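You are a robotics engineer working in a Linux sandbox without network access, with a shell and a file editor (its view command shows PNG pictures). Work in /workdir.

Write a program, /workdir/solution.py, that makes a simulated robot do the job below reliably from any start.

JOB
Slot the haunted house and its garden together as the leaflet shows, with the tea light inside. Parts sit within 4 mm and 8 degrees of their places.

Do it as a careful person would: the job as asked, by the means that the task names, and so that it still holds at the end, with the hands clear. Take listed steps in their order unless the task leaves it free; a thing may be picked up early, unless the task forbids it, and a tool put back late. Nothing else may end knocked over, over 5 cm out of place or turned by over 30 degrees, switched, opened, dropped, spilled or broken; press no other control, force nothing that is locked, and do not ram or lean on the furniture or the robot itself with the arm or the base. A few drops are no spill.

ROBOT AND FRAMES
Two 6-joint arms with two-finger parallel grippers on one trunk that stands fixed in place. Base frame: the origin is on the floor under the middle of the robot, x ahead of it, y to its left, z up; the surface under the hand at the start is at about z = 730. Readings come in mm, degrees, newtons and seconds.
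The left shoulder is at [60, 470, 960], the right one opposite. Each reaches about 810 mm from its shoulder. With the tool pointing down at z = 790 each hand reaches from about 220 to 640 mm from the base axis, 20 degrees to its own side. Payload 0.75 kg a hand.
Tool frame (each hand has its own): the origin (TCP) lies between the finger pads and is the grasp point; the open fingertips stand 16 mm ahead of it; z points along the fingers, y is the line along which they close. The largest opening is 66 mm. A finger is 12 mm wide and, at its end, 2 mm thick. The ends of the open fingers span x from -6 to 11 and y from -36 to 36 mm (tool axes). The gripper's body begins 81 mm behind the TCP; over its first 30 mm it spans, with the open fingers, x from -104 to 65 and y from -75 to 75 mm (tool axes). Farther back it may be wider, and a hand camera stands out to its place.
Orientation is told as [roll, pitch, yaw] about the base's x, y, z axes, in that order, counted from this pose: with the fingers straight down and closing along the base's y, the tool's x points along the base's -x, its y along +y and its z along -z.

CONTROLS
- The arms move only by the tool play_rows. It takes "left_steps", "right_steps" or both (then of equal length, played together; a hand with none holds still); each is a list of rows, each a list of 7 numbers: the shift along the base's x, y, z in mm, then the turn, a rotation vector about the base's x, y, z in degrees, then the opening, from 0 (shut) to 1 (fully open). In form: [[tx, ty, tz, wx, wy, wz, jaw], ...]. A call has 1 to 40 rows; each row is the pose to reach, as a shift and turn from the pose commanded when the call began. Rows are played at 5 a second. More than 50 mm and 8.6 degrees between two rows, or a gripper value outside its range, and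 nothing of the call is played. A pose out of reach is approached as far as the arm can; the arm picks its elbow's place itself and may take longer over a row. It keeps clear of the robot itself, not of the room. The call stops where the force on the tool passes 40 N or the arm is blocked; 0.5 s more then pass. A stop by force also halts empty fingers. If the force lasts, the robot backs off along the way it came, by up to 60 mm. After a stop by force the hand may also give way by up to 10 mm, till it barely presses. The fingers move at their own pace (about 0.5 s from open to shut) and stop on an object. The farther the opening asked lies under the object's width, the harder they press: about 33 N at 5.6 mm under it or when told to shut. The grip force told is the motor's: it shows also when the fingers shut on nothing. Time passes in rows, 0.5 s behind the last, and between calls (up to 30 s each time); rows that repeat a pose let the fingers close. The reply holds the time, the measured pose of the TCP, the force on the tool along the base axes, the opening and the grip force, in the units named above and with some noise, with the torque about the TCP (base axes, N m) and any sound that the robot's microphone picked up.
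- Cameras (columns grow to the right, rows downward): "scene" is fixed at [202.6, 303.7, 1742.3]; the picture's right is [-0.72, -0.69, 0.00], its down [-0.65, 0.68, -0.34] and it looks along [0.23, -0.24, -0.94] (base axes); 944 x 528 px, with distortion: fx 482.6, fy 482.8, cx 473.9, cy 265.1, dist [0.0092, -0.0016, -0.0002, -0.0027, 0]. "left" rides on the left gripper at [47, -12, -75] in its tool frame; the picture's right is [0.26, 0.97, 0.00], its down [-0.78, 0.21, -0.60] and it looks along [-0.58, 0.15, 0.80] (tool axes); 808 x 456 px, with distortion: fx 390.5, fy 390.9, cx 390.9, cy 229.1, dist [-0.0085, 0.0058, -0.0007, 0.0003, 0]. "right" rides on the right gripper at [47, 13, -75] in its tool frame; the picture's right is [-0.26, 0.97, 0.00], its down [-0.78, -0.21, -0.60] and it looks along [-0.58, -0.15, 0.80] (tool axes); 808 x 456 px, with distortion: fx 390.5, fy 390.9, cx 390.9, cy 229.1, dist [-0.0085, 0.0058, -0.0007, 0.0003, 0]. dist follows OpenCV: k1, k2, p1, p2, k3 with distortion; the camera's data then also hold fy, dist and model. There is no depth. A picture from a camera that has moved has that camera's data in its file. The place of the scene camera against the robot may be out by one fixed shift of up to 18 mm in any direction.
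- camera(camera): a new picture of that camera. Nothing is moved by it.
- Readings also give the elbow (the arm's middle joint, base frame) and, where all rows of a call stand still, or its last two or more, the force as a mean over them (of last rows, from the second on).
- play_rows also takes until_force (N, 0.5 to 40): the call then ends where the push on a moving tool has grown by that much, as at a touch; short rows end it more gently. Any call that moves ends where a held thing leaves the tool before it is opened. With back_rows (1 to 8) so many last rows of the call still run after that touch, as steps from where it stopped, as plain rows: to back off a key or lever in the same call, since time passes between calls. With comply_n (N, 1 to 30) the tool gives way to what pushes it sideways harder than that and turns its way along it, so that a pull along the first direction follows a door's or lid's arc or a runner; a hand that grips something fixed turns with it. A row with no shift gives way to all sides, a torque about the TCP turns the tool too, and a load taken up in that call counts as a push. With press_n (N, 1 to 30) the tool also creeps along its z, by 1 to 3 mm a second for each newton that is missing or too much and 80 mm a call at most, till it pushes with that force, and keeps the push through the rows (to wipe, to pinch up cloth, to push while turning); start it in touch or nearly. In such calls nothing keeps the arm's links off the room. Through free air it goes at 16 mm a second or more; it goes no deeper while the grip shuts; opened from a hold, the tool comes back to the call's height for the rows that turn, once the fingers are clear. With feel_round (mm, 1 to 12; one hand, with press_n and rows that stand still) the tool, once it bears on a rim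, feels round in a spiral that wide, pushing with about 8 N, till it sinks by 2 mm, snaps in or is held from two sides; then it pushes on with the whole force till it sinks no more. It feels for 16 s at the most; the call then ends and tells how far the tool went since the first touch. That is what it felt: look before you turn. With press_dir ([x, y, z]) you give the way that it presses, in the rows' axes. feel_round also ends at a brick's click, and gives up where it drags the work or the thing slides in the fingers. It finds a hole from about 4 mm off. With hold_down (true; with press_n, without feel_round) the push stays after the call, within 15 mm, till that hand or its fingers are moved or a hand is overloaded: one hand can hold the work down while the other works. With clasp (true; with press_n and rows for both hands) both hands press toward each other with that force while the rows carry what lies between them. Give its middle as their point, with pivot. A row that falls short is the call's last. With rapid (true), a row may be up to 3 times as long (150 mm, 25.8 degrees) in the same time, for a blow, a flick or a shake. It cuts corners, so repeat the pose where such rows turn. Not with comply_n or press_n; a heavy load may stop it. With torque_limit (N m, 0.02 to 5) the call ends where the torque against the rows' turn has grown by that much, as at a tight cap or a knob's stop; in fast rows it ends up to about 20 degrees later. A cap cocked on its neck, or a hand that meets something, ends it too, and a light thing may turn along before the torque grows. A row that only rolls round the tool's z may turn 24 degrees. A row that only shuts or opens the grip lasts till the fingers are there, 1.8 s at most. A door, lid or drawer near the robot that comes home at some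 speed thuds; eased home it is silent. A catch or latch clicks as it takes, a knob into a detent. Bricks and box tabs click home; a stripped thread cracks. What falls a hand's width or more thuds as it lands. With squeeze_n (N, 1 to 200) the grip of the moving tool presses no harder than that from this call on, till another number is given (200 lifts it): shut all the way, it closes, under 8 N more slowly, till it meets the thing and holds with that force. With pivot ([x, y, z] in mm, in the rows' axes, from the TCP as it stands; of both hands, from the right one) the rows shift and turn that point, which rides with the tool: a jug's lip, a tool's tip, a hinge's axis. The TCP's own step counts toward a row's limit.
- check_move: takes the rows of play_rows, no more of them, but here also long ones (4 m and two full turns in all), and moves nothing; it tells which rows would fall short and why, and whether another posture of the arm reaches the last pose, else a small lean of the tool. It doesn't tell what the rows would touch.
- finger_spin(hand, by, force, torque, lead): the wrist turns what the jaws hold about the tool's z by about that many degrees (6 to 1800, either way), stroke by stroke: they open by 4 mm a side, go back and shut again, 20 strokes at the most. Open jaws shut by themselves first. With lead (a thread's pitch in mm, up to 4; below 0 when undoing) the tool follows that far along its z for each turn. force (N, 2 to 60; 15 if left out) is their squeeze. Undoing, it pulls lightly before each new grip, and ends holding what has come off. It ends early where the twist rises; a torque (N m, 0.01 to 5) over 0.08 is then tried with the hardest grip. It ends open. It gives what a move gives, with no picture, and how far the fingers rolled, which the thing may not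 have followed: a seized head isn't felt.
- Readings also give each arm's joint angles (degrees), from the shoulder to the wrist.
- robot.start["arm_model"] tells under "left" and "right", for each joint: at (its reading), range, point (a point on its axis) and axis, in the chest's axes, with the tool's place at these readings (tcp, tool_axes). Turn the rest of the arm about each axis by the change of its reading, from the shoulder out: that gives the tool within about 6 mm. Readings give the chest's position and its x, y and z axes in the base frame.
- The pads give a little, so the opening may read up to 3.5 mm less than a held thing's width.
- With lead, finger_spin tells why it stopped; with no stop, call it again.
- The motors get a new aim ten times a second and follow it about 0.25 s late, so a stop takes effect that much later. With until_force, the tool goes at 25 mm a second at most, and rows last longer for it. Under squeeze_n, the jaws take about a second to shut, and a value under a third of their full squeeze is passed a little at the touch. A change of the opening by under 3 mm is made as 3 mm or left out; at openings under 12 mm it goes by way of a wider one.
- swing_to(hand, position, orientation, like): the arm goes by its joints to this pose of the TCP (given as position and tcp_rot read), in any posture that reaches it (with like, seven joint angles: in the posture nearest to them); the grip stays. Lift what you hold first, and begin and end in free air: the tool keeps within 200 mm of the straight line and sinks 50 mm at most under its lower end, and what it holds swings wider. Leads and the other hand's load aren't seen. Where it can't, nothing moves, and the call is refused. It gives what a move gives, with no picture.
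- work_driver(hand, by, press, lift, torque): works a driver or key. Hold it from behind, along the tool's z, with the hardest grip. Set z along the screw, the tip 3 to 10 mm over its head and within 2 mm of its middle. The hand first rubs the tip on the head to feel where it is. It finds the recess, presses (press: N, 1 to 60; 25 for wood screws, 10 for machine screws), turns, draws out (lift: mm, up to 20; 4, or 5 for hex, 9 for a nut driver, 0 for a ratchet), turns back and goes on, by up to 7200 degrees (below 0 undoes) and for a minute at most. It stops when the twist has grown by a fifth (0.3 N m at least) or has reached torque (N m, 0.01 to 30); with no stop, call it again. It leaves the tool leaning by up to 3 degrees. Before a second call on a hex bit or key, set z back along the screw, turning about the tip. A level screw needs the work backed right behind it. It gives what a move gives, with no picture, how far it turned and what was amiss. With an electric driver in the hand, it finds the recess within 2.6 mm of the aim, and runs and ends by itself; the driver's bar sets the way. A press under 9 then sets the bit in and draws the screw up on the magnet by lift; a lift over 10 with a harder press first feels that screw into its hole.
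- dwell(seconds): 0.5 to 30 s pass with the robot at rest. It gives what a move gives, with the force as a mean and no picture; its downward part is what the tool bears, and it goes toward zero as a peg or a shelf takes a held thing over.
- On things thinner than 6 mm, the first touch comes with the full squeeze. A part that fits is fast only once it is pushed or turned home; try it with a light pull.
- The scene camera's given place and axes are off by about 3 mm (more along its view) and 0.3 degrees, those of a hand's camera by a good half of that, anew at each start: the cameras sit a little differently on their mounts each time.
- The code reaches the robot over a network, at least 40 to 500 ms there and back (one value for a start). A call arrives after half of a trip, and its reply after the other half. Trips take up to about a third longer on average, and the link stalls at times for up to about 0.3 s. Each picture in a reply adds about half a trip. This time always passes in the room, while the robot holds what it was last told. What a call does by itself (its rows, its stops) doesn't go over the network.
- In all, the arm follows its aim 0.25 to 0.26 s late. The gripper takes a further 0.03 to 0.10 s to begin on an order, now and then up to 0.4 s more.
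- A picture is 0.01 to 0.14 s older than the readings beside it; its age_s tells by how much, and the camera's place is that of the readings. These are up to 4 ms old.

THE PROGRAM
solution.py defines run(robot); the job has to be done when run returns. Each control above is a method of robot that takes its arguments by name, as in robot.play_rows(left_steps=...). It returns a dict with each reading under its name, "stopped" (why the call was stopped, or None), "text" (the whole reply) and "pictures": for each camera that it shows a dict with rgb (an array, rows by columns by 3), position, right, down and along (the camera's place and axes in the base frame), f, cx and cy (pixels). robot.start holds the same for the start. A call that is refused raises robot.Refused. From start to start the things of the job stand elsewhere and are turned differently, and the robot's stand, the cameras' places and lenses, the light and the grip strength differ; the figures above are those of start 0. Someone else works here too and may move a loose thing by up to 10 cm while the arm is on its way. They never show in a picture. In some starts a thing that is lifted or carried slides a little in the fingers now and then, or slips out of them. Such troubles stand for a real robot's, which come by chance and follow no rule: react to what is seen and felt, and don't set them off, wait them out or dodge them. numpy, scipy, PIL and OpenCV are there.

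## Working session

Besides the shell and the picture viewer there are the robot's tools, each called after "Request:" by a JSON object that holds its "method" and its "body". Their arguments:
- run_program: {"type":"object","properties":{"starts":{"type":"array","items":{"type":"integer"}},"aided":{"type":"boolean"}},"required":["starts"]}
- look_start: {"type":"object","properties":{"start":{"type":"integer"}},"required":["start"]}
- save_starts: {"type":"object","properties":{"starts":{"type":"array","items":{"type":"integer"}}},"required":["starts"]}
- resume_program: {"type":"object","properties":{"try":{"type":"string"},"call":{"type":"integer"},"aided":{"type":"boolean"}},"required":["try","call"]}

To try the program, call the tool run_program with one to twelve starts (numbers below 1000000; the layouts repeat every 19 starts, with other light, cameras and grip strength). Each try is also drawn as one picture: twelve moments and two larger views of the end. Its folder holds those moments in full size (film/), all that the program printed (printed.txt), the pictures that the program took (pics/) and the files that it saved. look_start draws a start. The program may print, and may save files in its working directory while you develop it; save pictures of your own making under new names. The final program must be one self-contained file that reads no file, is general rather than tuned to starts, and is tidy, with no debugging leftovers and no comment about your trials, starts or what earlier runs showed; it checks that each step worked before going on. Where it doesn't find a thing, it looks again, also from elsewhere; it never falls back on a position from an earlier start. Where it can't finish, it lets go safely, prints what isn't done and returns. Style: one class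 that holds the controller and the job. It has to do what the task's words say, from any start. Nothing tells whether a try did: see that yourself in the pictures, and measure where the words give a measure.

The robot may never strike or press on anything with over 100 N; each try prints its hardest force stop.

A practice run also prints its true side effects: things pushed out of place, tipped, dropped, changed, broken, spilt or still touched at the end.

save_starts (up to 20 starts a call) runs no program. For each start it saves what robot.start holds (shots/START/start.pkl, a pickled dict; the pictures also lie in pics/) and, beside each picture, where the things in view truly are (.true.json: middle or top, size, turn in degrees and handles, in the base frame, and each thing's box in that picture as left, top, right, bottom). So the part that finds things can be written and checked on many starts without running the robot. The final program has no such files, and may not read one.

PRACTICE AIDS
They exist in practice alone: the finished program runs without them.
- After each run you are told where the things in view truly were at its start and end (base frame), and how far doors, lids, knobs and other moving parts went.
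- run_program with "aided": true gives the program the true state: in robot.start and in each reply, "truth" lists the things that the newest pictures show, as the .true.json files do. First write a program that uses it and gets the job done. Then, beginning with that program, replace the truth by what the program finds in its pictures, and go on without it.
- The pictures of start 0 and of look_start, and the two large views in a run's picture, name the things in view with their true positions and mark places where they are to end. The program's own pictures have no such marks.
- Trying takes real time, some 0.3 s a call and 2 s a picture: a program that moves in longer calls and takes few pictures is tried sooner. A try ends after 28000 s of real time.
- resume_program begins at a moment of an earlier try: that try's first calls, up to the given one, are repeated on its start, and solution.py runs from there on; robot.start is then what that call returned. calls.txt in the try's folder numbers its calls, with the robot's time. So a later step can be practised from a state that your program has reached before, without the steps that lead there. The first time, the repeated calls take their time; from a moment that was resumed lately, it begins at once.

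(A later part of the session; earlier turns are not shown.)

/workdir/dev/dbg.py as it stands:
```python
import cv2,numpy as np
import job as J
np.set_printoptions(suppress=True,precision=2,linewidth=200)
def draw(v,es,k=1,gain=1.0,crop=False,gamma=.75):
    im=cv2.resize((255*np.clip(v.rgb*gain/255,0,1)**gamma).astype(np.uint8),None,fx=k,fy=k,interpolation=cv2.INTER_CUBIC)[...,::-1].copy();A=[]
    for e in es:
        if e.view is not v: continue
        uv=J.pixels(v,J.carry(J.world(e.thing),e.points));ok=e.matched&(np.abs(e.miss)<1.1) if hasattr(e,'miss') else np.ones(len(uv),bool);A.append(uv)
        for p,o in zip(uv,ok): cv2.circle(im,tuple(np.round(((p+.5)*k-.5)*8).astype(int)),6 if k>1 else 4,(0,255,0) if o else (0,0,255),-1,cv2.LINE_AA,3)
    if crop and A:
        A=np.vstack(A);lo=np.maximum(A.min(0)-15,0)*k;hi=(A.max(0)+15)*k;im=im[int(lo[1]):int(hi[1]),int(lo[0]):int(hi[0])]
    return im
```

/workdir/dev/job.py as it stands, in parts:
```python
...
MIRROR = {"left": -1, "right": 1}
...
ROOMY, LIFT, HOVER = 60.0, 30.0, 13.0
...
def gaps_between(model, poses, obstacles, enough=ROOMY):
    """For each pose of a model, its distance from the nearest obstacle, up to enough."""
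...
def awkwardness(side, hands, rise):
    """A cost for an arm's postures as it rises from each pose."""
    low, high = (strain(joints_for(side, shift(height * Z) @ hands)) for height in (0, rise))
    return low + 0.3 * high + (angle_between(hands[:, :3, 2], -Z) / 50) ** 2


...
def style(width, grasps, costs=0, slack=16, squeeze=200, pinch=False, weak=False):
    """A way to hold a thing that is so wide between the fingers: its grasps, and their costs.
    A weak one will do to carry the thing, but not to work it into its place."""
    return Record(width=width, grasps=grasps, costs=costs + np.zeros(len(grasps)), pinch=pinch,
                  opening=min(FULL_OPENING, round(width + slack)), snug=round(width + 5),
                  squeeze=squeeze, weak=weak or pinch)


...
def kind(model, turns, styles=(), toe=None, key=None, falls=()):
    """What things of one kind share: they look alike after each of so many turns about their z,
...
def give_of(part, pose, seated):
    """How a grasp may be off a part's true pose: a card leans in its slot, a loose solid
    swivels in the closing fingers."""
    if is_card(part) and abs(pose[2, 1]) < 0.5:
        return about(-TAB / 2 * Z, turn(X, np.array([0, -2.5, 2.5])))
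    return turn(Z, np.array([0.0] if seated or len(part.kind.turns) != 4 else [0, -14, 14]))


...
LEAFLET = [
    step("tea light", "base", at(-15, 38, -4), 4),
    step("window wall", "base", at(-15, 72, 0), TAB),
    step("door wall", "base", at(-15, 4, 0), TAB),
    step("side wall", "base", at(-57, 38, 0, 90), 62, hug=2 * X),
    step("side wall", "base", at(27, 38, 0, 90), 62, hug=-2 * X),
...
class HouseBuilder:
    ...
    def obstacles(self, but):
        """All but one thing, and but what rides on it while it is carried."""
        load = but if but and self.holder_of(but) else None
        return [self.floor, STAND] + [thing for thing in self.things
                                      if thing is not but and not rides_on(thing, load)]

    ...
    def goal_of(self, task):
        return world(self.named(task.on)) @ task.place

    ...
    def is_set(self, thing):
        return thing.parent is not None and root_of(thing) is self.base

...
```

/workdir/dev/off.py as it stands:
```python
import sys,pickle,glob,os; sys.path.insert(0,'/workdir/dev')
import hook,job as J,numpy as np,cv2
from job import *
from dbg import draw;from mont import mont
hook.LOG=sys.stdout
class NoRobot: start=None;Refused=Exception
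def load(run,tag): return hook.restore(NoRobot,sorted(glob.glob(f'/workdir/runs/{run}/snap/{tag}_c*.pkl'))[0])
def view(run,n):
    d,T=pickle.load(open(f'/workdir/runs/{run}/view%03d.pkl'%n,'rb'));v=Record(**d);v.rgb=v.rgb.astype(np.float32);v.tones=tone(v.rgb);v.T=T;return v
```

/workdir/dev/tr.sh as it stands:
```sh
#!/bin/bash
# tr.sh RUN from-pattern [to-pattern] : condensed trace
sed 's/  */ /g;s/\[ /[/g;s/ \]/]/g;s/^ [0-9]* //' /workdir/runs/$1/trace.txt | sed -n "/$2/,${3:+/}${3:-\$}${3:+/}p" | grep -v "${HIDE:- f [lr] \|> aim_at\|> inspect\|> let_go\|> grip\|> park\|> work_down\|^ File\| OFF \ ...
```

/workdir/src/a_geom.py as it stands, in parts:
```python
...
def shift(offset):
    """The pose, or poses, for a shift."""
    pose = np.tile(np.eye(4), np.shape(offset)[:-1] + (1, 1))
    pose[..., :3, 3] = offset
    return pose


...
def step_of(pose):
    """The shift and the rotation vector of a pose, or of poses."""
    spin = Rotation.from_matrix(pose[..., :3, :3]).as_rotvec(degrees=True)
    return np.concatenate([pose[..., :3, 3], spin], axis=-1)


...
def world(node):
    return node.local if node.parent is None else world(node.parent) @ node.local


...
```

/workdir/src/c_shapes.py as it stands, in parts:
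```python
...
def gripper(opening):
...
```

```bash
cd /workdir; cat > /tmp/a.py <<'EOF'
import sys; sys.path.insert(0,'/workdir/dev')
from off import *
np.set_printoptions(linewidth=200,suppress=True)
hook.log=lambda *a:None
def why(b,part,pose,style,task):
    gives=give_of(part,pose,bool(task));twists=(part.kind.turns[:,None]@gives).reshape(-1,4,4)
    rise,opening=(task.depth+HOVER,style.snug) if task else (LIFT,style.opening)
    hands=(pose@twists[:,None]@style.grasps).reshape(-1,4,4)
    for side in MIRROR:
        aw=awkwardness(side,hands,rise);ok=np.isfinite(aw)
        print(side,'reach',ok.sum(),'of',len(ok),'min',aw.min().round(1))
        if ok.any():
            idx=np.flatnonzero(ok)[np.argsort(aw[ok])]
            G={}
            for n,o in enumerate(b.obstacles(part)):
                g=np.min([gaps_between(gripper(opening),shift(h*Z)@hands[idx],[o],12) for h in (0,rise/2,rise)],axis=0)
                if g.min()<6: G[o.name+str(n)]=g
            tot=np.min(list(G.values()) or [np.full(len(idx),12)],axis=0)
            for k in list(range(0,len(idx),max(1,len(idx)//5)))+list(np.argsort(-tot)[:3]):
                print('  aw %.1f'%aw[idx[k]],'dir',hands[idx[k],:3,2].round(2),'y',hands[idx[k],:3,1].round(1),{n:round(g[k],1) for n,g in G.items() if g[k]<6})
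if __name__=='__main__':
  for run,tag,name,num in (('032_start101','r05','roof',5),('032_start106','r05','roof',5),('032_start105','r04','side wall',4)):
    b=load(run,tag);part=[t for t in b.things if t.name==name and (name=='roof' or not b.is_set(t))][0];task=LEAFLET[num]
    print('=====',run,step_of(world(part)).round(1),'base',step_of(world(b.base)).round(1))
    print('pick');why(b,part,world(part),part.kind.styles[0],None)
    print('set');why(b,part,b.goal_of(task),part.kind.styles[0],task)
EOF
python3 /tmp/a.py; W=200 dev/tr.sh 032_start106 "TASK 5" "TASK 6" | grep -v BAD | head -40;  W=200 dev/tr.sh 032_start105 "TASK 1 " | grep -v BAD | head -70
```

```text
===== 032_start101 [465.8 -84.9 807.8   0.   -0.1 -77.1] base [ 428.9 -108.8  752.6   -0.1   -0.1  -76.9]
pick
left reach 0 of 264 min inf
right reach 143 of 264 min 0.0
  aw 0.0 dir [ 0.09  0.02 -1.  ] y [-0.2  1.  -0. ] {'bat8': np.float64(-1.0)}
  aw 0.2 dir [ 0.33  0.08 -0.94] y [ 0.2 -1.   0. ] {'bat8': np.float64(-1.0)}
  aw 0.5 dir [ 0.56  0.13 -0.82] y [-0.2  1.  -0. ] {'bat8': np.float64(-1.0)}
  aw 1.2 dir [ 0.75  0.17 -0.64] y [ 0.2 -1.   0. ] {'bat8': np.float64(-1.0)}
  aw 1.7 dir [ 0.88  0.2  -0.42] y [ 0.2 -1.   0. ] {'bat8': np.float64(-0.8)}
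  aw 4.8 dir [-0.08 -0.02 -1.  ] y [ 0.2 -1.   0. ] {'bat8': np.float64(-1.0)}
  aw 2.0 dir [ 0.92  0.21 -0.34] y [-0.2  1.  -0. ] {'bat8': np.float64(-0.8)}
  aw 2.0 dir [ 0.92  0.21 -0.34] y [-0.2  1.  -0. ] {'bat8': np.float64(-0.8)}
  aw 2.0 dir [ 0.92  0.21 -0.34] y [-0.2  1.  -0. ] {'bat8': np.float64(-0.8)}
set
left reach 0 of 264 min inf
right reach 144 of 264 min 0.0
  aw 0.0 dir [ 0.08  0.02 -1.  ] y [-0.2  1.  -0. ] {'bat8': np.float64(-1.0)}
  aw 0.2 dir [ 0.33  0.08 -0.94] y [-0.2  1.  -0. ] {'bat8': np.float64(-1.0)}
  aw 0.5 dir [ 0.56  0.13 -0.82] y [ 0.2 -1.   0. ] {'bat8': np.float64(-1.0)}
  aw 1.2 dir [ 0.75  0.17 -0.64] y [-0.2  1.  -0. ] {'bat8': np.float64(-0.8)}
  aw 1.7 dir [ 0.88  0.2  -0.42] y [-0.2  1.  -0. ] {'bat8': np.float64(-0.8)}
  aw 4.3 dir [ 0.97  0.23 -0.  ] y [-0.2  1.  -0. ] {'bat8': np.float64(-0.8)}
  aw 1.3 dir [ 0.8   0.18 -0.57] y [ 0.2 -1.   0. ] {'bat8': np.float64(-0.8)}
  aw 1.3 dir [ 0.8   0.18 -0.57] y [-0.2  1.  -0. ] {'bat8': np.float64(-0.8)}
  aw 1.3 dir [ 0.8   0.18 -0.57] y [-0.2  1.  -0. ] {'bat8': np.float64(-0.8)}
===== 032_start106 [441.8 267.8 741.1  -0.    0.1  84.8] base [ 496.7 -133.3  752.9   -0.    -0.3  -87.8]
pick
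left reach 183 of 264 min 0.0
  aw 0.0 dir [-0. -0. -1.] y [ 0.1  1.  -0. ] {}
  aw 0.3 dir [-0.42  0.04 -0.91] y [ 0.1  1.  -0. ] {}
  aw 1.2 dir [ 0.76 -0.07 -0.64] y [-0.1 -1.   0. ] {}
  aw 1.9 dir [ 0.7  -0.06 -0.71] y [-0.1 -1.   0. ] {}
  aw 2.7 dir [ 0.64 -0.06 -0.77] y [-0.1 -1.   0. ] {}
  aw 10.8 dir [ 0.9  -0.08 -0.42] y [ 0.1  1.  -0. ] {}
  aw 0.0 dir [-0. -0. -1.] y [ 0.1  1.  -0. ] {}
  aw 0.0 dir [-0. -0. -1.] y [ 0.1  1.  -0. ] {}
  aw 0.0 dir [-0. -0. -1.] y [ 0.1  1.  -0. ] {}
right reach 0 of 264 min inf
set
left reach 0 of 264 min inf
right reach 128 of 264 min 0.1
  aw 0.1 dir [ 0.26  0.01 -0.97] y [ 0. -1.  0.] {}
  aw 0.3 dir [ 0.42  0.01 -0.91] y [ 0. -1.  0.] {}
  aw 0.6 dir [ 0.64  0.02 -0.76] y [ 0. -1.  0.] {}
  aw 1.0 dir [ 0.77  0.03 -0.64] y [ 0. -1.  0.] {}
  aw 1.7 dir [ 0.91  0.03 -0.42] y [ 0. -1.  0.] {}
  aw 2.9 dir [ 1.    0.04 -0.08] y [-0.  1. -0.] {}
  aw 0.1 dir [ 0.26  0.01 -0.97] y [ 0. -1.  0.] {}
  aw 0.1 dir [ 0.26  0.01 -0.97] y [ 0. -1.  0.] {}
  aw 0.1 dir [ 0.26  0.01 -0.97] y [ 0. -1.  0.] {}
===== 032_start105 [593.6 271.2 740.5   0.   -0.1  99.4] base [516.6  45.2 751.2   0.1   0.2 -92.8]
pick
left reach 7413 of 24222 min 0.1
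  aw 0.1 dir [ 0.07 -0.16 -0.98] y [-1.  -0.2 -0. ] {}
  aw 0.5 dir [ 0.08 -0.49 -0.87] y [1.  0.2 0. ] {}
  aw 0.9 dir [ 0.15 -0.69 -0.71] y [1.  0.2 0. ] {}
  aw 1.5 dir [ 0.13 -0.75 -0.64] y [-1.  -0.2 -0. ] {'floor0': np.float64(5.1), 'rack16': np.float64(5.0)}
  aw 3.0 dir [ 0.13 -0.9  -0.42] y [-1.  -0.2  0. ] {'floor0': np.float64(-14.8), 'rack16': np.float64(-8.5)}
  aw 17.7 dir [ 0.16 -0.98  0.09] y [-1.  -0.2 -0. ] {'floor0': np.float64(-86.2), 'rack16': np.float64(-8.5), 'fence18': np.float64(-1.2)}
  aw 1.1 dir [ 0.15 -0.75 -0.64] y [1.  0.2 0. ] {}
  aw 1.1 dir [-0.03 -0.09 -1.  ] y [ 1.   0.2 -0. ] {}
  aw 1.1 dir [ 0.02 -0.08 -1.  ] y [1.  0.2 0. ] {}
right reach 0 of 24222 min inf
set
left reach 3868 of 24222 min 1.0
  aw 1.0 dir [ 0.57 -0.06 -0.82] y [-0. -1.  0.] {'door wall19': np.float64(-0.8)}
  aw 1.9 dir [ 0.57 -0.02 -0.82] y [0. 1. 0.] {'door wall19': np.float64(-0.8)}
  aw 2.4 dir [ 0.34 -0.01 -0.94] y [-0. -1. -0.] {'door wall19': np.float64(-0.8)}
  aw 3.3 dir [ 0.91 -0.02 -0.42] y [0. 1. 0.] {'door wall19': np.float64(-1.0)}
  aw 5.4 dir [ 0.76 -0.03 -0.64] y [-0. -1. -0.] {'window wall17': np.float64(-1.0), 'door wall19': np.float64(-1.2)}
  aw 16.8 dir [ 1.   -0.04  0.09] y [-0. -1.  0.] {'floor0': np.float64(-81.1), 'base2': np.float64(1.4), 'door wall19': np.float64(1.3)}
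  aw 2.7 dir [ 0.91 -0.02 -0.42] y [0. 1. 0.] {'door wall19': np.float64(-0.4)}
  aw 2.6 dir [ 0.9  -0.04 -0.42] y [0. 1. 0.] {'door wall19': np.float64(-0.4)}
  aw 2.5 dir [ 0.9  -0.06 -0.42] y [ 0.  1. -0.] {'door wall19': np.float64(-0.4)}
right reach 1576 of 24222 min 2.7
  aw 2.7 dir [ 0.64  0.   -0.77] y [-0. -1. -0.] {'door wall19': np.float64(-0.8)}
  aw 5.1 dir [ 0.64 -0.03 -0.77] y [0. 1. 0.] {'door wall19': np.float64(-0.8)}
  aw 7.2 dir [ 0.94 -0.03 -0.34] y [-0. -1. -0.] {'floor0': np.float64(-22.1), 'door wall19': np.float64(0.0)}
  aw 9.2 dir [ 0.91 -0.02 -0.42] y [-0. -1. -0.] {'floor0': np.float64(-32.4), 'door wall19': np.float64(-0.5)}
  aw 11.9 dir [ 0.57 -0.02 -0.82] y [-0. -1. -0.] {'door wall19': np.float64(-0.8)}
  aw 16.0 dir [ 0.98 -0.05 -0.18] y [0. 1. 0.] {'door wall19': np.float64(-0.8)}
  aw 4.7 dir [ 0.91 -0.02 -0.42] y [0. 1. 0.] {'door wall19': np.float64(-0.4)}
  aw 5.9 dir [ 0.9  -0.04 -0.42] y [0. 1. 0.] {'door wall19': np.float64(-0.4)}
  aw 7.8 dir [ 0.9  -0.06 -0.42] y [ 0.  1. -0.] {'door wall19': np.float64(-0.4)}
c301 TASK 5 roof cpu 60
c301 > set_part roof
c301 > keep_track roof
c303 M66 ok [87] 255/0.98 | roof 255/0.98 [-0.1 -0.2 0.3 0.1 0.1 0.1]
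c303 > advance roof roof
c303 PLAN roof left straight inf tcp [0. 2. 74.] dir [0. 0. -1.]
c303 ! advance no grasp takes the roof to its place
c303 > recover roof
c308 > keep_track roof
c310 M67 ok [88] 249/0.99 | roof 249/0.99 [0.1 0.5 0. 0. -0. 0.]
c310 > advance roof roof
c310 PLAN roof left straight inf tcp [0. 2. 74.] dir [0. 0. -1.]
c310 ! advance no grasp takes the roof to its place
c310 > recover roof
c315 > keep_track roof
c317 M68 ok [89] 282/0.99 | roof 282/0.99 [0.2 -0.6 -0.1 -0. 0.2 -0.]
c317 > advance roof roof
c317 PLAN roof left stopover 11.9 tcp [-0. -0. 74.] dir [0. 0.34 -0.94]
c320 M69 ok [90] 163/0.97 | roof 163/0.97 [0.3 1.6 -0.2 -0. -0.5 0.2]
c322 > lift left
c323 > stand_down left roof
c325 > find_in_hand left
c328 M70 ok [91] 154/0.77 | roof 154/0.77 [-0.6 0.3 -0.6 -0.3 0.5 -0.8]
c329 at [1.3 1.1 -0.8 0.2 -0. -0.3] aim [-0. -0. -5. 0. 0. 0.]
c333 M71 ok [92] 165/0.81 | roof 165/0.81 [-0.4 0.9 -0.6 0. -0.2 0.6]
c333 > keep_track roof
c336 M72 ok [93] 176/0.88 | roof 176/0.88 [0.6 -0. 0.8 -0.1 0.3 0.2]
c336 > advance roof roof
c336 PLAN roof right straight 1.2 tcp [0. 4. 73.] dir [-0. -0.26 -0.97]
c339 M73 ok [94] 136/0.94 | roof 136/0.94 [0.5 0.2 0.2 -0.1 -0.1 -0.]
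c341 > lift right
c342 > seat right roof
c349 M74 ok [95, 96] 1324/0.94 | roof 99/0.95 239/0.93 [-0.3 0.9 2.8 0.2 -0.2 -0.1] | base 225/0.98 373/0.97 [0.3 -0.9 -0.6 -0. 0.2 0.]
c350 at [0.1 0.1 14.5 0. -0.2 0.1] aim [-0. -0. 16. 0. 0. 0.]
c351 at [1. -0.1 3.9 0.1 -0. 0.3] aim [-0. -0. 3.5 0. 0. 0.]
c352 at [0.4 -3.6 -0.1 -0.7 -0.2 0.1] aim [0. 0. -3. 0. 0. 0.]
c355 M75 ok [97, 98] 1165/0.93 | roof 90/0.95 224/0.95 [0.1 0.6 0.1 0.6 -0.2 0.] | base 262/0.97 355/0.97 [-0.1 0.1 -0.1 0. -0. -0.]
c359 M76 ok [99] 867/0.93 | roof 273/0.95 [-0. -0.1 -1.2 -0.1 -0. -0.] | base 351/0.97 [-0.5 0.1 -1.2 0.2 0.3 0.1]
c359 TASK 6 bat cpu 64
c111 TASK 1 window wall cpu 34
c111 > set_part window wall
c111 > keep_track window wall
c113 M24 ok [37] 658/0.95 | window wall 273/0.94 [0.2 0.9 -0. 0.1 -0.3 0.] | rack 53/0.98 [-1.1 -0.4 0.5 -0.1 0.4 0.]
c113 > advance window wall window wall
c113 PLAN window wall left handover 29.0 tcp [23. 0. 82.] dir [-0.17 0. -0.98]
c113 PLAN window wall left straight 9.5 tcp [10. 0. 97.] dir [-0.71 0. -0.71]
c113 PLAN window wall left straight 7.6 tcp [16. 0. 90.] dir [-0.71 0. -0.71]
c113 PLAN window wall left straight 9.3 tcp [-12. 0. 94.] dir [0.71 0. -0.71]
c113 > drag rack
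c113 > keep_track rack
c115 M25 ok [38] 1181/0.89 | rack 230/1.00 [-0.3 0.2 0.2 -0. 0.1 -0.2]
c119 M26 ok [39] 190/0.84 | fence 34/0.83 [-0.4 -0.6 -0.4 -0.3 0.2 -0.1] | rack 64/1.00 [0. -0.3 -0.2 -0.1 -0.1 -0.1]
c123 M27 ok [40] 108/0.62 | rack 2/0.10 [0.8 -2.9 -0.4 -0.1 0.2 -1.9]
c125 M28 ok [41] 107/0.63 | rack 3/0.14 [1.4 -2.7 -0.1 -0. 0.1 -2.3]
c128 > keep_track rack
c131 M29 ok [42] 818/0.85 | rack 266/1.00 [-0.1 0.2 0.3 0.3 -0.1 -0.9]
c131 > keep_track window wall
c133 M30 ok [43] 482/0.94 | window wall 279/0.96 [-0.9 0.1 0.1 -0.2 0.2 -0.] | rack 80/0.99 [-0.3 -0.1 0.4 -0. -0.1 -0.1]
c133 > advance window wall window wall
c133 PLAN window wall left straight 8.2 tcp [16. 0. 90.] dir [-0.71 0. -0.71]
c136 M31 ok [44] 518/0.86 | window wall 122/0.78 [-0. 0.6 -0.2 -0.2 0. 0.1] | rack 62/1.00 [-0.5 0.2 -0.5 0.1 -0.1 0.1]
c138 > lift left rack
c140 M32 ok [45] 440/0.85 | rack 58/1.00 [0.1 -0.3 0.1 0.1 -0. 0.]
c140 > seat left window wall
c144 M33 ok [46, 47] 1291/0.95 | window wall 89/0.93 334/0.95 [-1. -0.3 1.7 -0. 0.1 -0.1] | base 401/0.97 424/0.94 [0.2 -0.1 -0.3 0.2 -0.1 0.3]
c144 > peck left
c145 at [0.8 -0.1 -4.9 -0. 0.1 -0.] aim [0. 0. -4. 0. 0. 0.]
c146 at [0.3 -2.2 0.3 -0.2 0.7 0.5] aim [0. 0. -3. 0. 0. 0.]
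c149 M34 ok [48, 49] 1144/0.95 | window wall 57/0.86 271/0.95 [1. 1.4 -0.1 0.9 -0.7 -0.4] | base 423/0.96 348/0.93 [0.1 -0.1 0.1 0. 0.1 -0.]
c153 M35 ok [50] 695/0.97 | window wall 291/0.96 [-0.6 -0.8 0. -0.5 -0. 0.] | base 359/0.97 [0.6 0.8 0.4 -0.2 0.1 0.]
c153 TASK 2 door wall cpu 42
c153 > set_part door wall
c153 > keep_track door wall
c156 M36 ok [51] 680/0.94 | door wall 313/0.97 [-0.5 -1.6 0.4 -0.3 0.2 -0.1] | rack 172/0.99 [1.3 0.7 0.7 -0.5 0.3 -0.2]
c156 > advance door wall door wall
c156 PLAN door wall left straight 3.9 tcp [-11. 0. 88.] dir [0.57 0. -0.82]
c160 M37 ok [52] 212/0.88 | door wall 88/0.79 [-0.1 0.1 -0.1 -0. 0.2 0.1] | rack 43/1.00 [0.2 -0.5 -0.3 -0.1 -0.2 0.1]
c162 > lift left rack
c164 M38 ok [53] 46/0.96 | rack 12/0.92 [0.5 -0.4 -0.1 0. -0.2 0.4]
c164 > seat left door wall
c169 M39 ok [54, 55] 1661/0.93 | door wall 114/0.75 294/0.88 [-1.5 -0.7 -0.7 -0.3 0.4 0.1] | base 389/0.95 604/0.97 [-0.3 -0.1 -0.1 0.3 -0.1 0.]
c169 > peck left
c170 at [-0.3 -0. -0.9 -0.4 -0.4 0.6] aim [0. 0. -4. 0. 0. 0.]
c171 at [-0.1 -0.4 -7.3 0. -0.1 0.1] aim [-0. 0. -7.2 0. 0. 0.]
c172 at [-0.4 -0.2 -0.5 0. -0. -0.] aim [0. 0. -3. 0. 0. 0.]
c175 M40 ok [56, 57] 1529/0.94 | door wall 94/0.73 247/0.95 [-0.6 0.6 -0.2 0.4 0.3 0.1] | base 379/0.95 510/0.99 [0. -0. 0.1 -0. -0. -0.]
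c179 M41 ok [58] 840/0.98 | door wall 272/0.96 [-0.4 0.1 -0.5 -0.8 -0.3 0.2] | base 507/0.99 [-0.3 -0.3 0.1 -0.2 0.1 0.]
c179 TASK 3 side wall cpu 44
c179 > set_part side wall
c179 > keep_track side wall
c182 M42 ok [59] 524/0.90 | side wall 191/0.88 [-0.4 0.7 -0. -0.6 -0.6 -0.2] | rack 130/1.00 [-1.2 0. -0.6 0.2 0.1 -0.3]
c182 > advance side wall side wall
c182 PLAN side wall left straight 5.3 tcp [17. 0. 59.] dir [0.34 0. -0.94]
c185 M43 ok [60] 246/0.78 | side wall 113/0.84 [0.3 -0.4 0.8 0.1 -0.2 -0.1] | rack 87/1.00 [0.4 0.4 0.8 -0. 0.1 0.]
c187 > lift left rack
c189 M44 ok [61] 127/0.76 | rack 89/1.00 [-2.5 0.1 -0.3 -0. 0. 0.4]
c189 > seat left side wall
c195 M45 ok [62, 63] 1552/0.84 | side wall 80/0.81 201/0.92 [-0.4 -0.2 2.1 0.1 -0.5 0.1] | base 96/0.93 554/0.89 [-0.5 0.5 0.4 -0. 0.1 0.2]
c196 at [-0.9 0.8 65.3 -0.2 0.2 0.5] aim [0. 0. 66. 0. 0. 0.]
c197 at [-0.9 0. 54.8 0.2 -0. 0.1] aim [0. 0. 54.3 0. 0. 0.]
c198 at [-0.3 -0.1 43.9 0. 0.1 0.5] aim [0. -0.6 43.8 0. 0. 0.]
c199 at [-0.6 -0.5 33.8 0. 0.2 -0.2] aim [0. -1.7 32.9 0. 0. 0.]
c200 at [-0. -0.8 23.9 0.1 0.2 -0.] aim [0. -2. 22.8 0. 0. 0.]
c201 at [-1.1 -0.5 11.5 0.2 0.4 0.] aim [0. -2. 12.9 0. 0. 0.]
c202 at [0.2 -0.7 0.6 0.1 0.2 0.1] aim [0. -2. 0.5 0. 0. 0.]
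c203 at [0.8 -0.7 -0.4 0.2 -0.2 -0.1] aim [0. -2. -3. 0. 0. 0.]
c206 M46 ok [64, 65] 1050/0.78 | side wall 30/0.59 50/0.67 [0.1 0.1 -0.1 -0. -0. -0.2] | base 186/0.98 375/0.81 [-0.1 0.3 -0.4 -0.1 0. -0.1]
c210 M47 ok [66] 996/0.80 | side wall 112/0.83 [-1. -1.3 -0.2 0.4 -0.1 -0.1] | base 489/0.85 [1.4 -1. -0.4 0.2 0.1 -0.2]
c210 TASK 4 side wall cpu 47
```

```bash
cd /workdir; W=220 HIDE='> aim_at\|> inspect\|> let_go\|> park\|> work_down\| OFF \| T [a-z]' dev/tr.sh 032_start105 "TASK 0" "TASK 1 " | head -70; grep -a " T " runs/032_start105/trace.txt | sed 's/  */ /g'
```

```text
c69 TASK 0 tea light cpu 25
c69 > set_part tea light
c69 > keep_track tea light
c70 f r 12 miss [0.3 1.5 -0.2] [0.02 0.2 -0.33 0.09 0.01 -0.37] q [64 35 90 -19 47 -33] F [0.0, 0.8, 0.8] w 65.9
c71 M15 ok [26] 45/0.98 | tea light 45/0.98 [0.5 3.4 2.9 -0.2 0.7 0.8]
c71 > advance tea light tea light
c71 PLAN tea light left straight 7.8 tcp [-2. 0. 25.] dir [0.42 0. -0.91]
c71 > grip left tea light 
c73 f r 21 miss [-1.2 0.5 -0.6] [0.04 0.03 0.08 0.21 0.17 -0.18] q [26 -11 106 0 85 26] F [3.7, 3.3, 0.7] w 65.9
c74 f l 24 miss [0.2 2. -0.9] [-0.14 -0.15 0.47 0. -0.26 -0.07] q [67 41 84 -29 43 71] F [-1.2, 3.7, 2.1] w 52.2
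c75 M16 ok [27] 44/0.98 | tea light 44/0.98 [0.6 -2.4 0.5 0.1 -0.1 -0.2]
c76 f l 11 miss [-1.4 0.5 0.] [0.11 -0.1 0.15 0.09 0.13 -0.03] q [67 46 80 -29 41 71] F [-2.2, 3.5, 2.5] w 52.2
c77 > lift left
c78 f l 30 miss [-0. 0.1 1.6] [-0.02 -0.11 -0.2 0.3 0.43 -0.32] q [67 43 80 -28 45 69] F [1.0, -2.0, -2.4] w 34.0
c78 > seat left tea light
c79 f l 18 miss [-0.7 0.9 0.8] [-0.04 -0.2 0.19 0.06 0.26 -0.18] q [38 57 52 5 46 -11] F [-5.1, 3.5, 1.5] w 34.0
c80 f r 18 miss [-0.6 -0.3 -0.1] [0.11 -0. 0.03 -0.17 0.24 0.4] q [61 38 83 -44 35 59] F [-3.2, -4.1, 2.0] w 65.9
c82 M17 ok [28, 29] 1149/0.95 | tea light 27/0.82 18/1.00 [-1.3 -0.2 0.9 -0.6 0.5 0.] | base 215/0.91 889/0.97 [-0.9 0.1 -0.1 -0.1 -0. -0.]
c82 grip left [0.63 0.02 -1.28 0.57 0.47 -0.28]
c82 > nest left
c83 f l 33 miss [0.4 0.2 2.6] [-0.08 -0.3 0.11 0.22 0.1 -0.13] q [38 59 52 5 43 -11] F [-8.0, 5.9, 4.8] w 34.0
c83 at [0.1 0.4 -3.4 -0.1 -0.1 0.] aim [0. 0. -6. 0. 0. 0.]
c84 f l 11 miss [1. -0.7 3.5] [-0.05 0.02 -0.77 0.15 0.86 -0.11] q [38 60 51 5 44 -11] F [-6.1, 5.7, 5.7] w 34.0
c84 at [1.1 0.2 0.5 -0.1 0.1 -0.1] aim [0. 0. -3. 0. 0. 0.]
c85 f l 2 miss [0.1 -0.1 -0.] [-0.01 0.04 -0.09 0.06 0.05 -0.14] q [38 60 51 5 44 -11] F [1.6, -1.4, -0.4] w 34.0
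c87 M18 ok [30, 31] 1105/0.94 | tea light 30/0.91 13/1.00 [-0. -0. -0. -0.1 0.3 -0.] | base 203/0.88 859/0.96 [0.6 0.6 0.2 0. -0. -0.1]
c87 grip left [0.58 0. -1.21 0.68 0.8 -0.29]
c88 f l 2 miss [-0.5 0.6 0.7] [-0.03 -0.15 0.11 0.06 0.22 -0.06] q [38 60 51 5 44 -11] F [-5.1, 4.3, -0.2] w 34.0
c90 f l 10 miss [-0.2 1.2 0.6] [-0.1 -0.35 0.61 0.17 -0.34 -0.32] q [38 56 54 5 45 -12] F [5.9, -5.1, -2.3] w 41.1
c91 M19 ok [32] 941/0.96 | tea light 42/0.93 [-0.5 -0.3 -0.3 0.6 -0. 0.2] | base 899/0.96 [0.3 -0.4 -0.2 -0. 0. 0.2]
c91 > place_base
c91 > drag base
c91 > keep_track base
c93 f r 18 miss [-1.1 1.4 -0.7] [0.48 -0.03 0.16 -0.23 -0.09 0.39] q [26 -11 106 0 85 26] F [3.0, 2.8, 0.9] w 65.9
c94 f l 10 miss [-0.4 0.6 0.7] [-0.07 -0.05 -0.04 0.09 0.27 0.01] q [33 33 71 13 71 -37] F [3.0, -1.7, -2.2] w 65.9
c95 M20 ok [33] 1068/0.97 | base 1023/0.97 [-0.2 0.4 -0. 0.1 -0. -0.2]
c95 > grip left base 
c99 f l 23 miss [-2.4 0.6 -4.1] [0.05 0.31 0.08 0.29 0.28 -0.25] q [34 47 74 -20 40 -135] F [-1.4, 0.5, -0.7] w 45.9
c100 M21 ok [34] 384/0.95 | base 363/0.95 [0.2 -1.1 -0.2 -0.1 -0.1 -0.]
c102 f l 11 miss [1.5 -1.8 2.5] [-0.02 -0.15 -0.16 0.32 -0.29 -0.12] q [34 49 74 -21 36 -133] F [-1.2, 1.4, 0.1] w 45.9
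c104 f l 11 miss [1.4 0.1 0.1] [-0.12 0.1 -0.17 0.16 -0.17 1.85] q [31 47 80 -15 29 -149] F [6.1, -3.7, -2.2] w 16.3
c105 M22 BAD [35] 37/0.15 | base 34/0.15 [0. 0. 0. -0. 0. 0.]
c106 f l 2 miss [0.6 1.2 0.3] [-0.17 -0.06 0.05 0.19 -0.02 1.36] q [31 46 80 -14 29 -147] F [-1.6, 0.4, 0.0] w 15.9
c108 f l 9 miss [0.5 -0.3 -1.4] [0.03 0.3 -0.31 -0.11 0.14 0.12] q [32 43 82 -14 32 -149] F [4.6, -2.4, -2.8] w 45.9
c108 > keep_track base
c110 f l 13 miss [-1.3 -0.5 -1.4] [0.08 0.06 0.16 0.2 -0.02 -0.12] q [29 20 98 15 36 -122] F [4.2, -2.7, -1.1] w 65.9
c111 M23 ok [36] 581/0.54 | base 536/0.52 [7.5 23.4 0.1 0.1 0.2 8.8]
c111 TASK 1 window wall cpu 34
 187 c69 T base [526.2 39.9 751.6 -0. -0. -91.7]
 187 c69 T leaflet [707.5 38.3 736.1 -0.2 -0.1 -1.9]
 187 c69 T tea light [340.4 -11.2 736.3 0.2 -0.4 -1.2]
 187 c69 T cap [ 401. -219.6 750.8 -0.4 0.2 11.8]
 187 c69 T tower [ 333.6 -244.7 738.4 0.9 -0.6 -0.7]
 187 c69 T roof [427.9 298.4 737.3 -0.3 0.2 88.4]
 187 c69 T rack [ 584.4 -262.7 750.5 0. 0.1 -1.6]
 187 c69 T bat [ 580.6 -297.1 751.6 0.3 0.3 88.4]
 187 c69 T black tree [ 649.1 -199.1 750.9 -0.3 -0.4 88.5]
 187 c69 T brown tree [ 646.1 -313.9 741.2 0.3 0.3 88.1]
 187 c69 T gravestone [ 522.4 -245.5 750.8 -0. -0.1 88.4]
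 187 c69 T ghost [ 583.2 -196.9 750.6 0.7 0.1 88.2]
 187 c69 T pumpkin [ 520. -320.4 751. 0.4 0.3 88.6]
 187 c69 T gravestone [ 524. -175.8 750.8 0.2 0.4 88.3]
 187 c69 T rack [602.4 339.5 749.2 0.4 -0.5 -1.6]
 187 c69 T side wall [597.7 274.5 739.6 0.1 -0. 87.8]
 187 c69 T window wall [666.6 399.6 750.1 0. 0. 88.3]
 187 c69 T fence [541.2 403.6 749.8 0.3 0.4 88.2]
 187 c69 T door wall [662.9 272.6 750. -0. -0.3 88.2]
 187 c69 T side wall [601.6 401.7 739.9 0.1 -0. 88.4]
 187 c69 T fence [537.5 276.4 750.3 0.4 0. 88.4]
```

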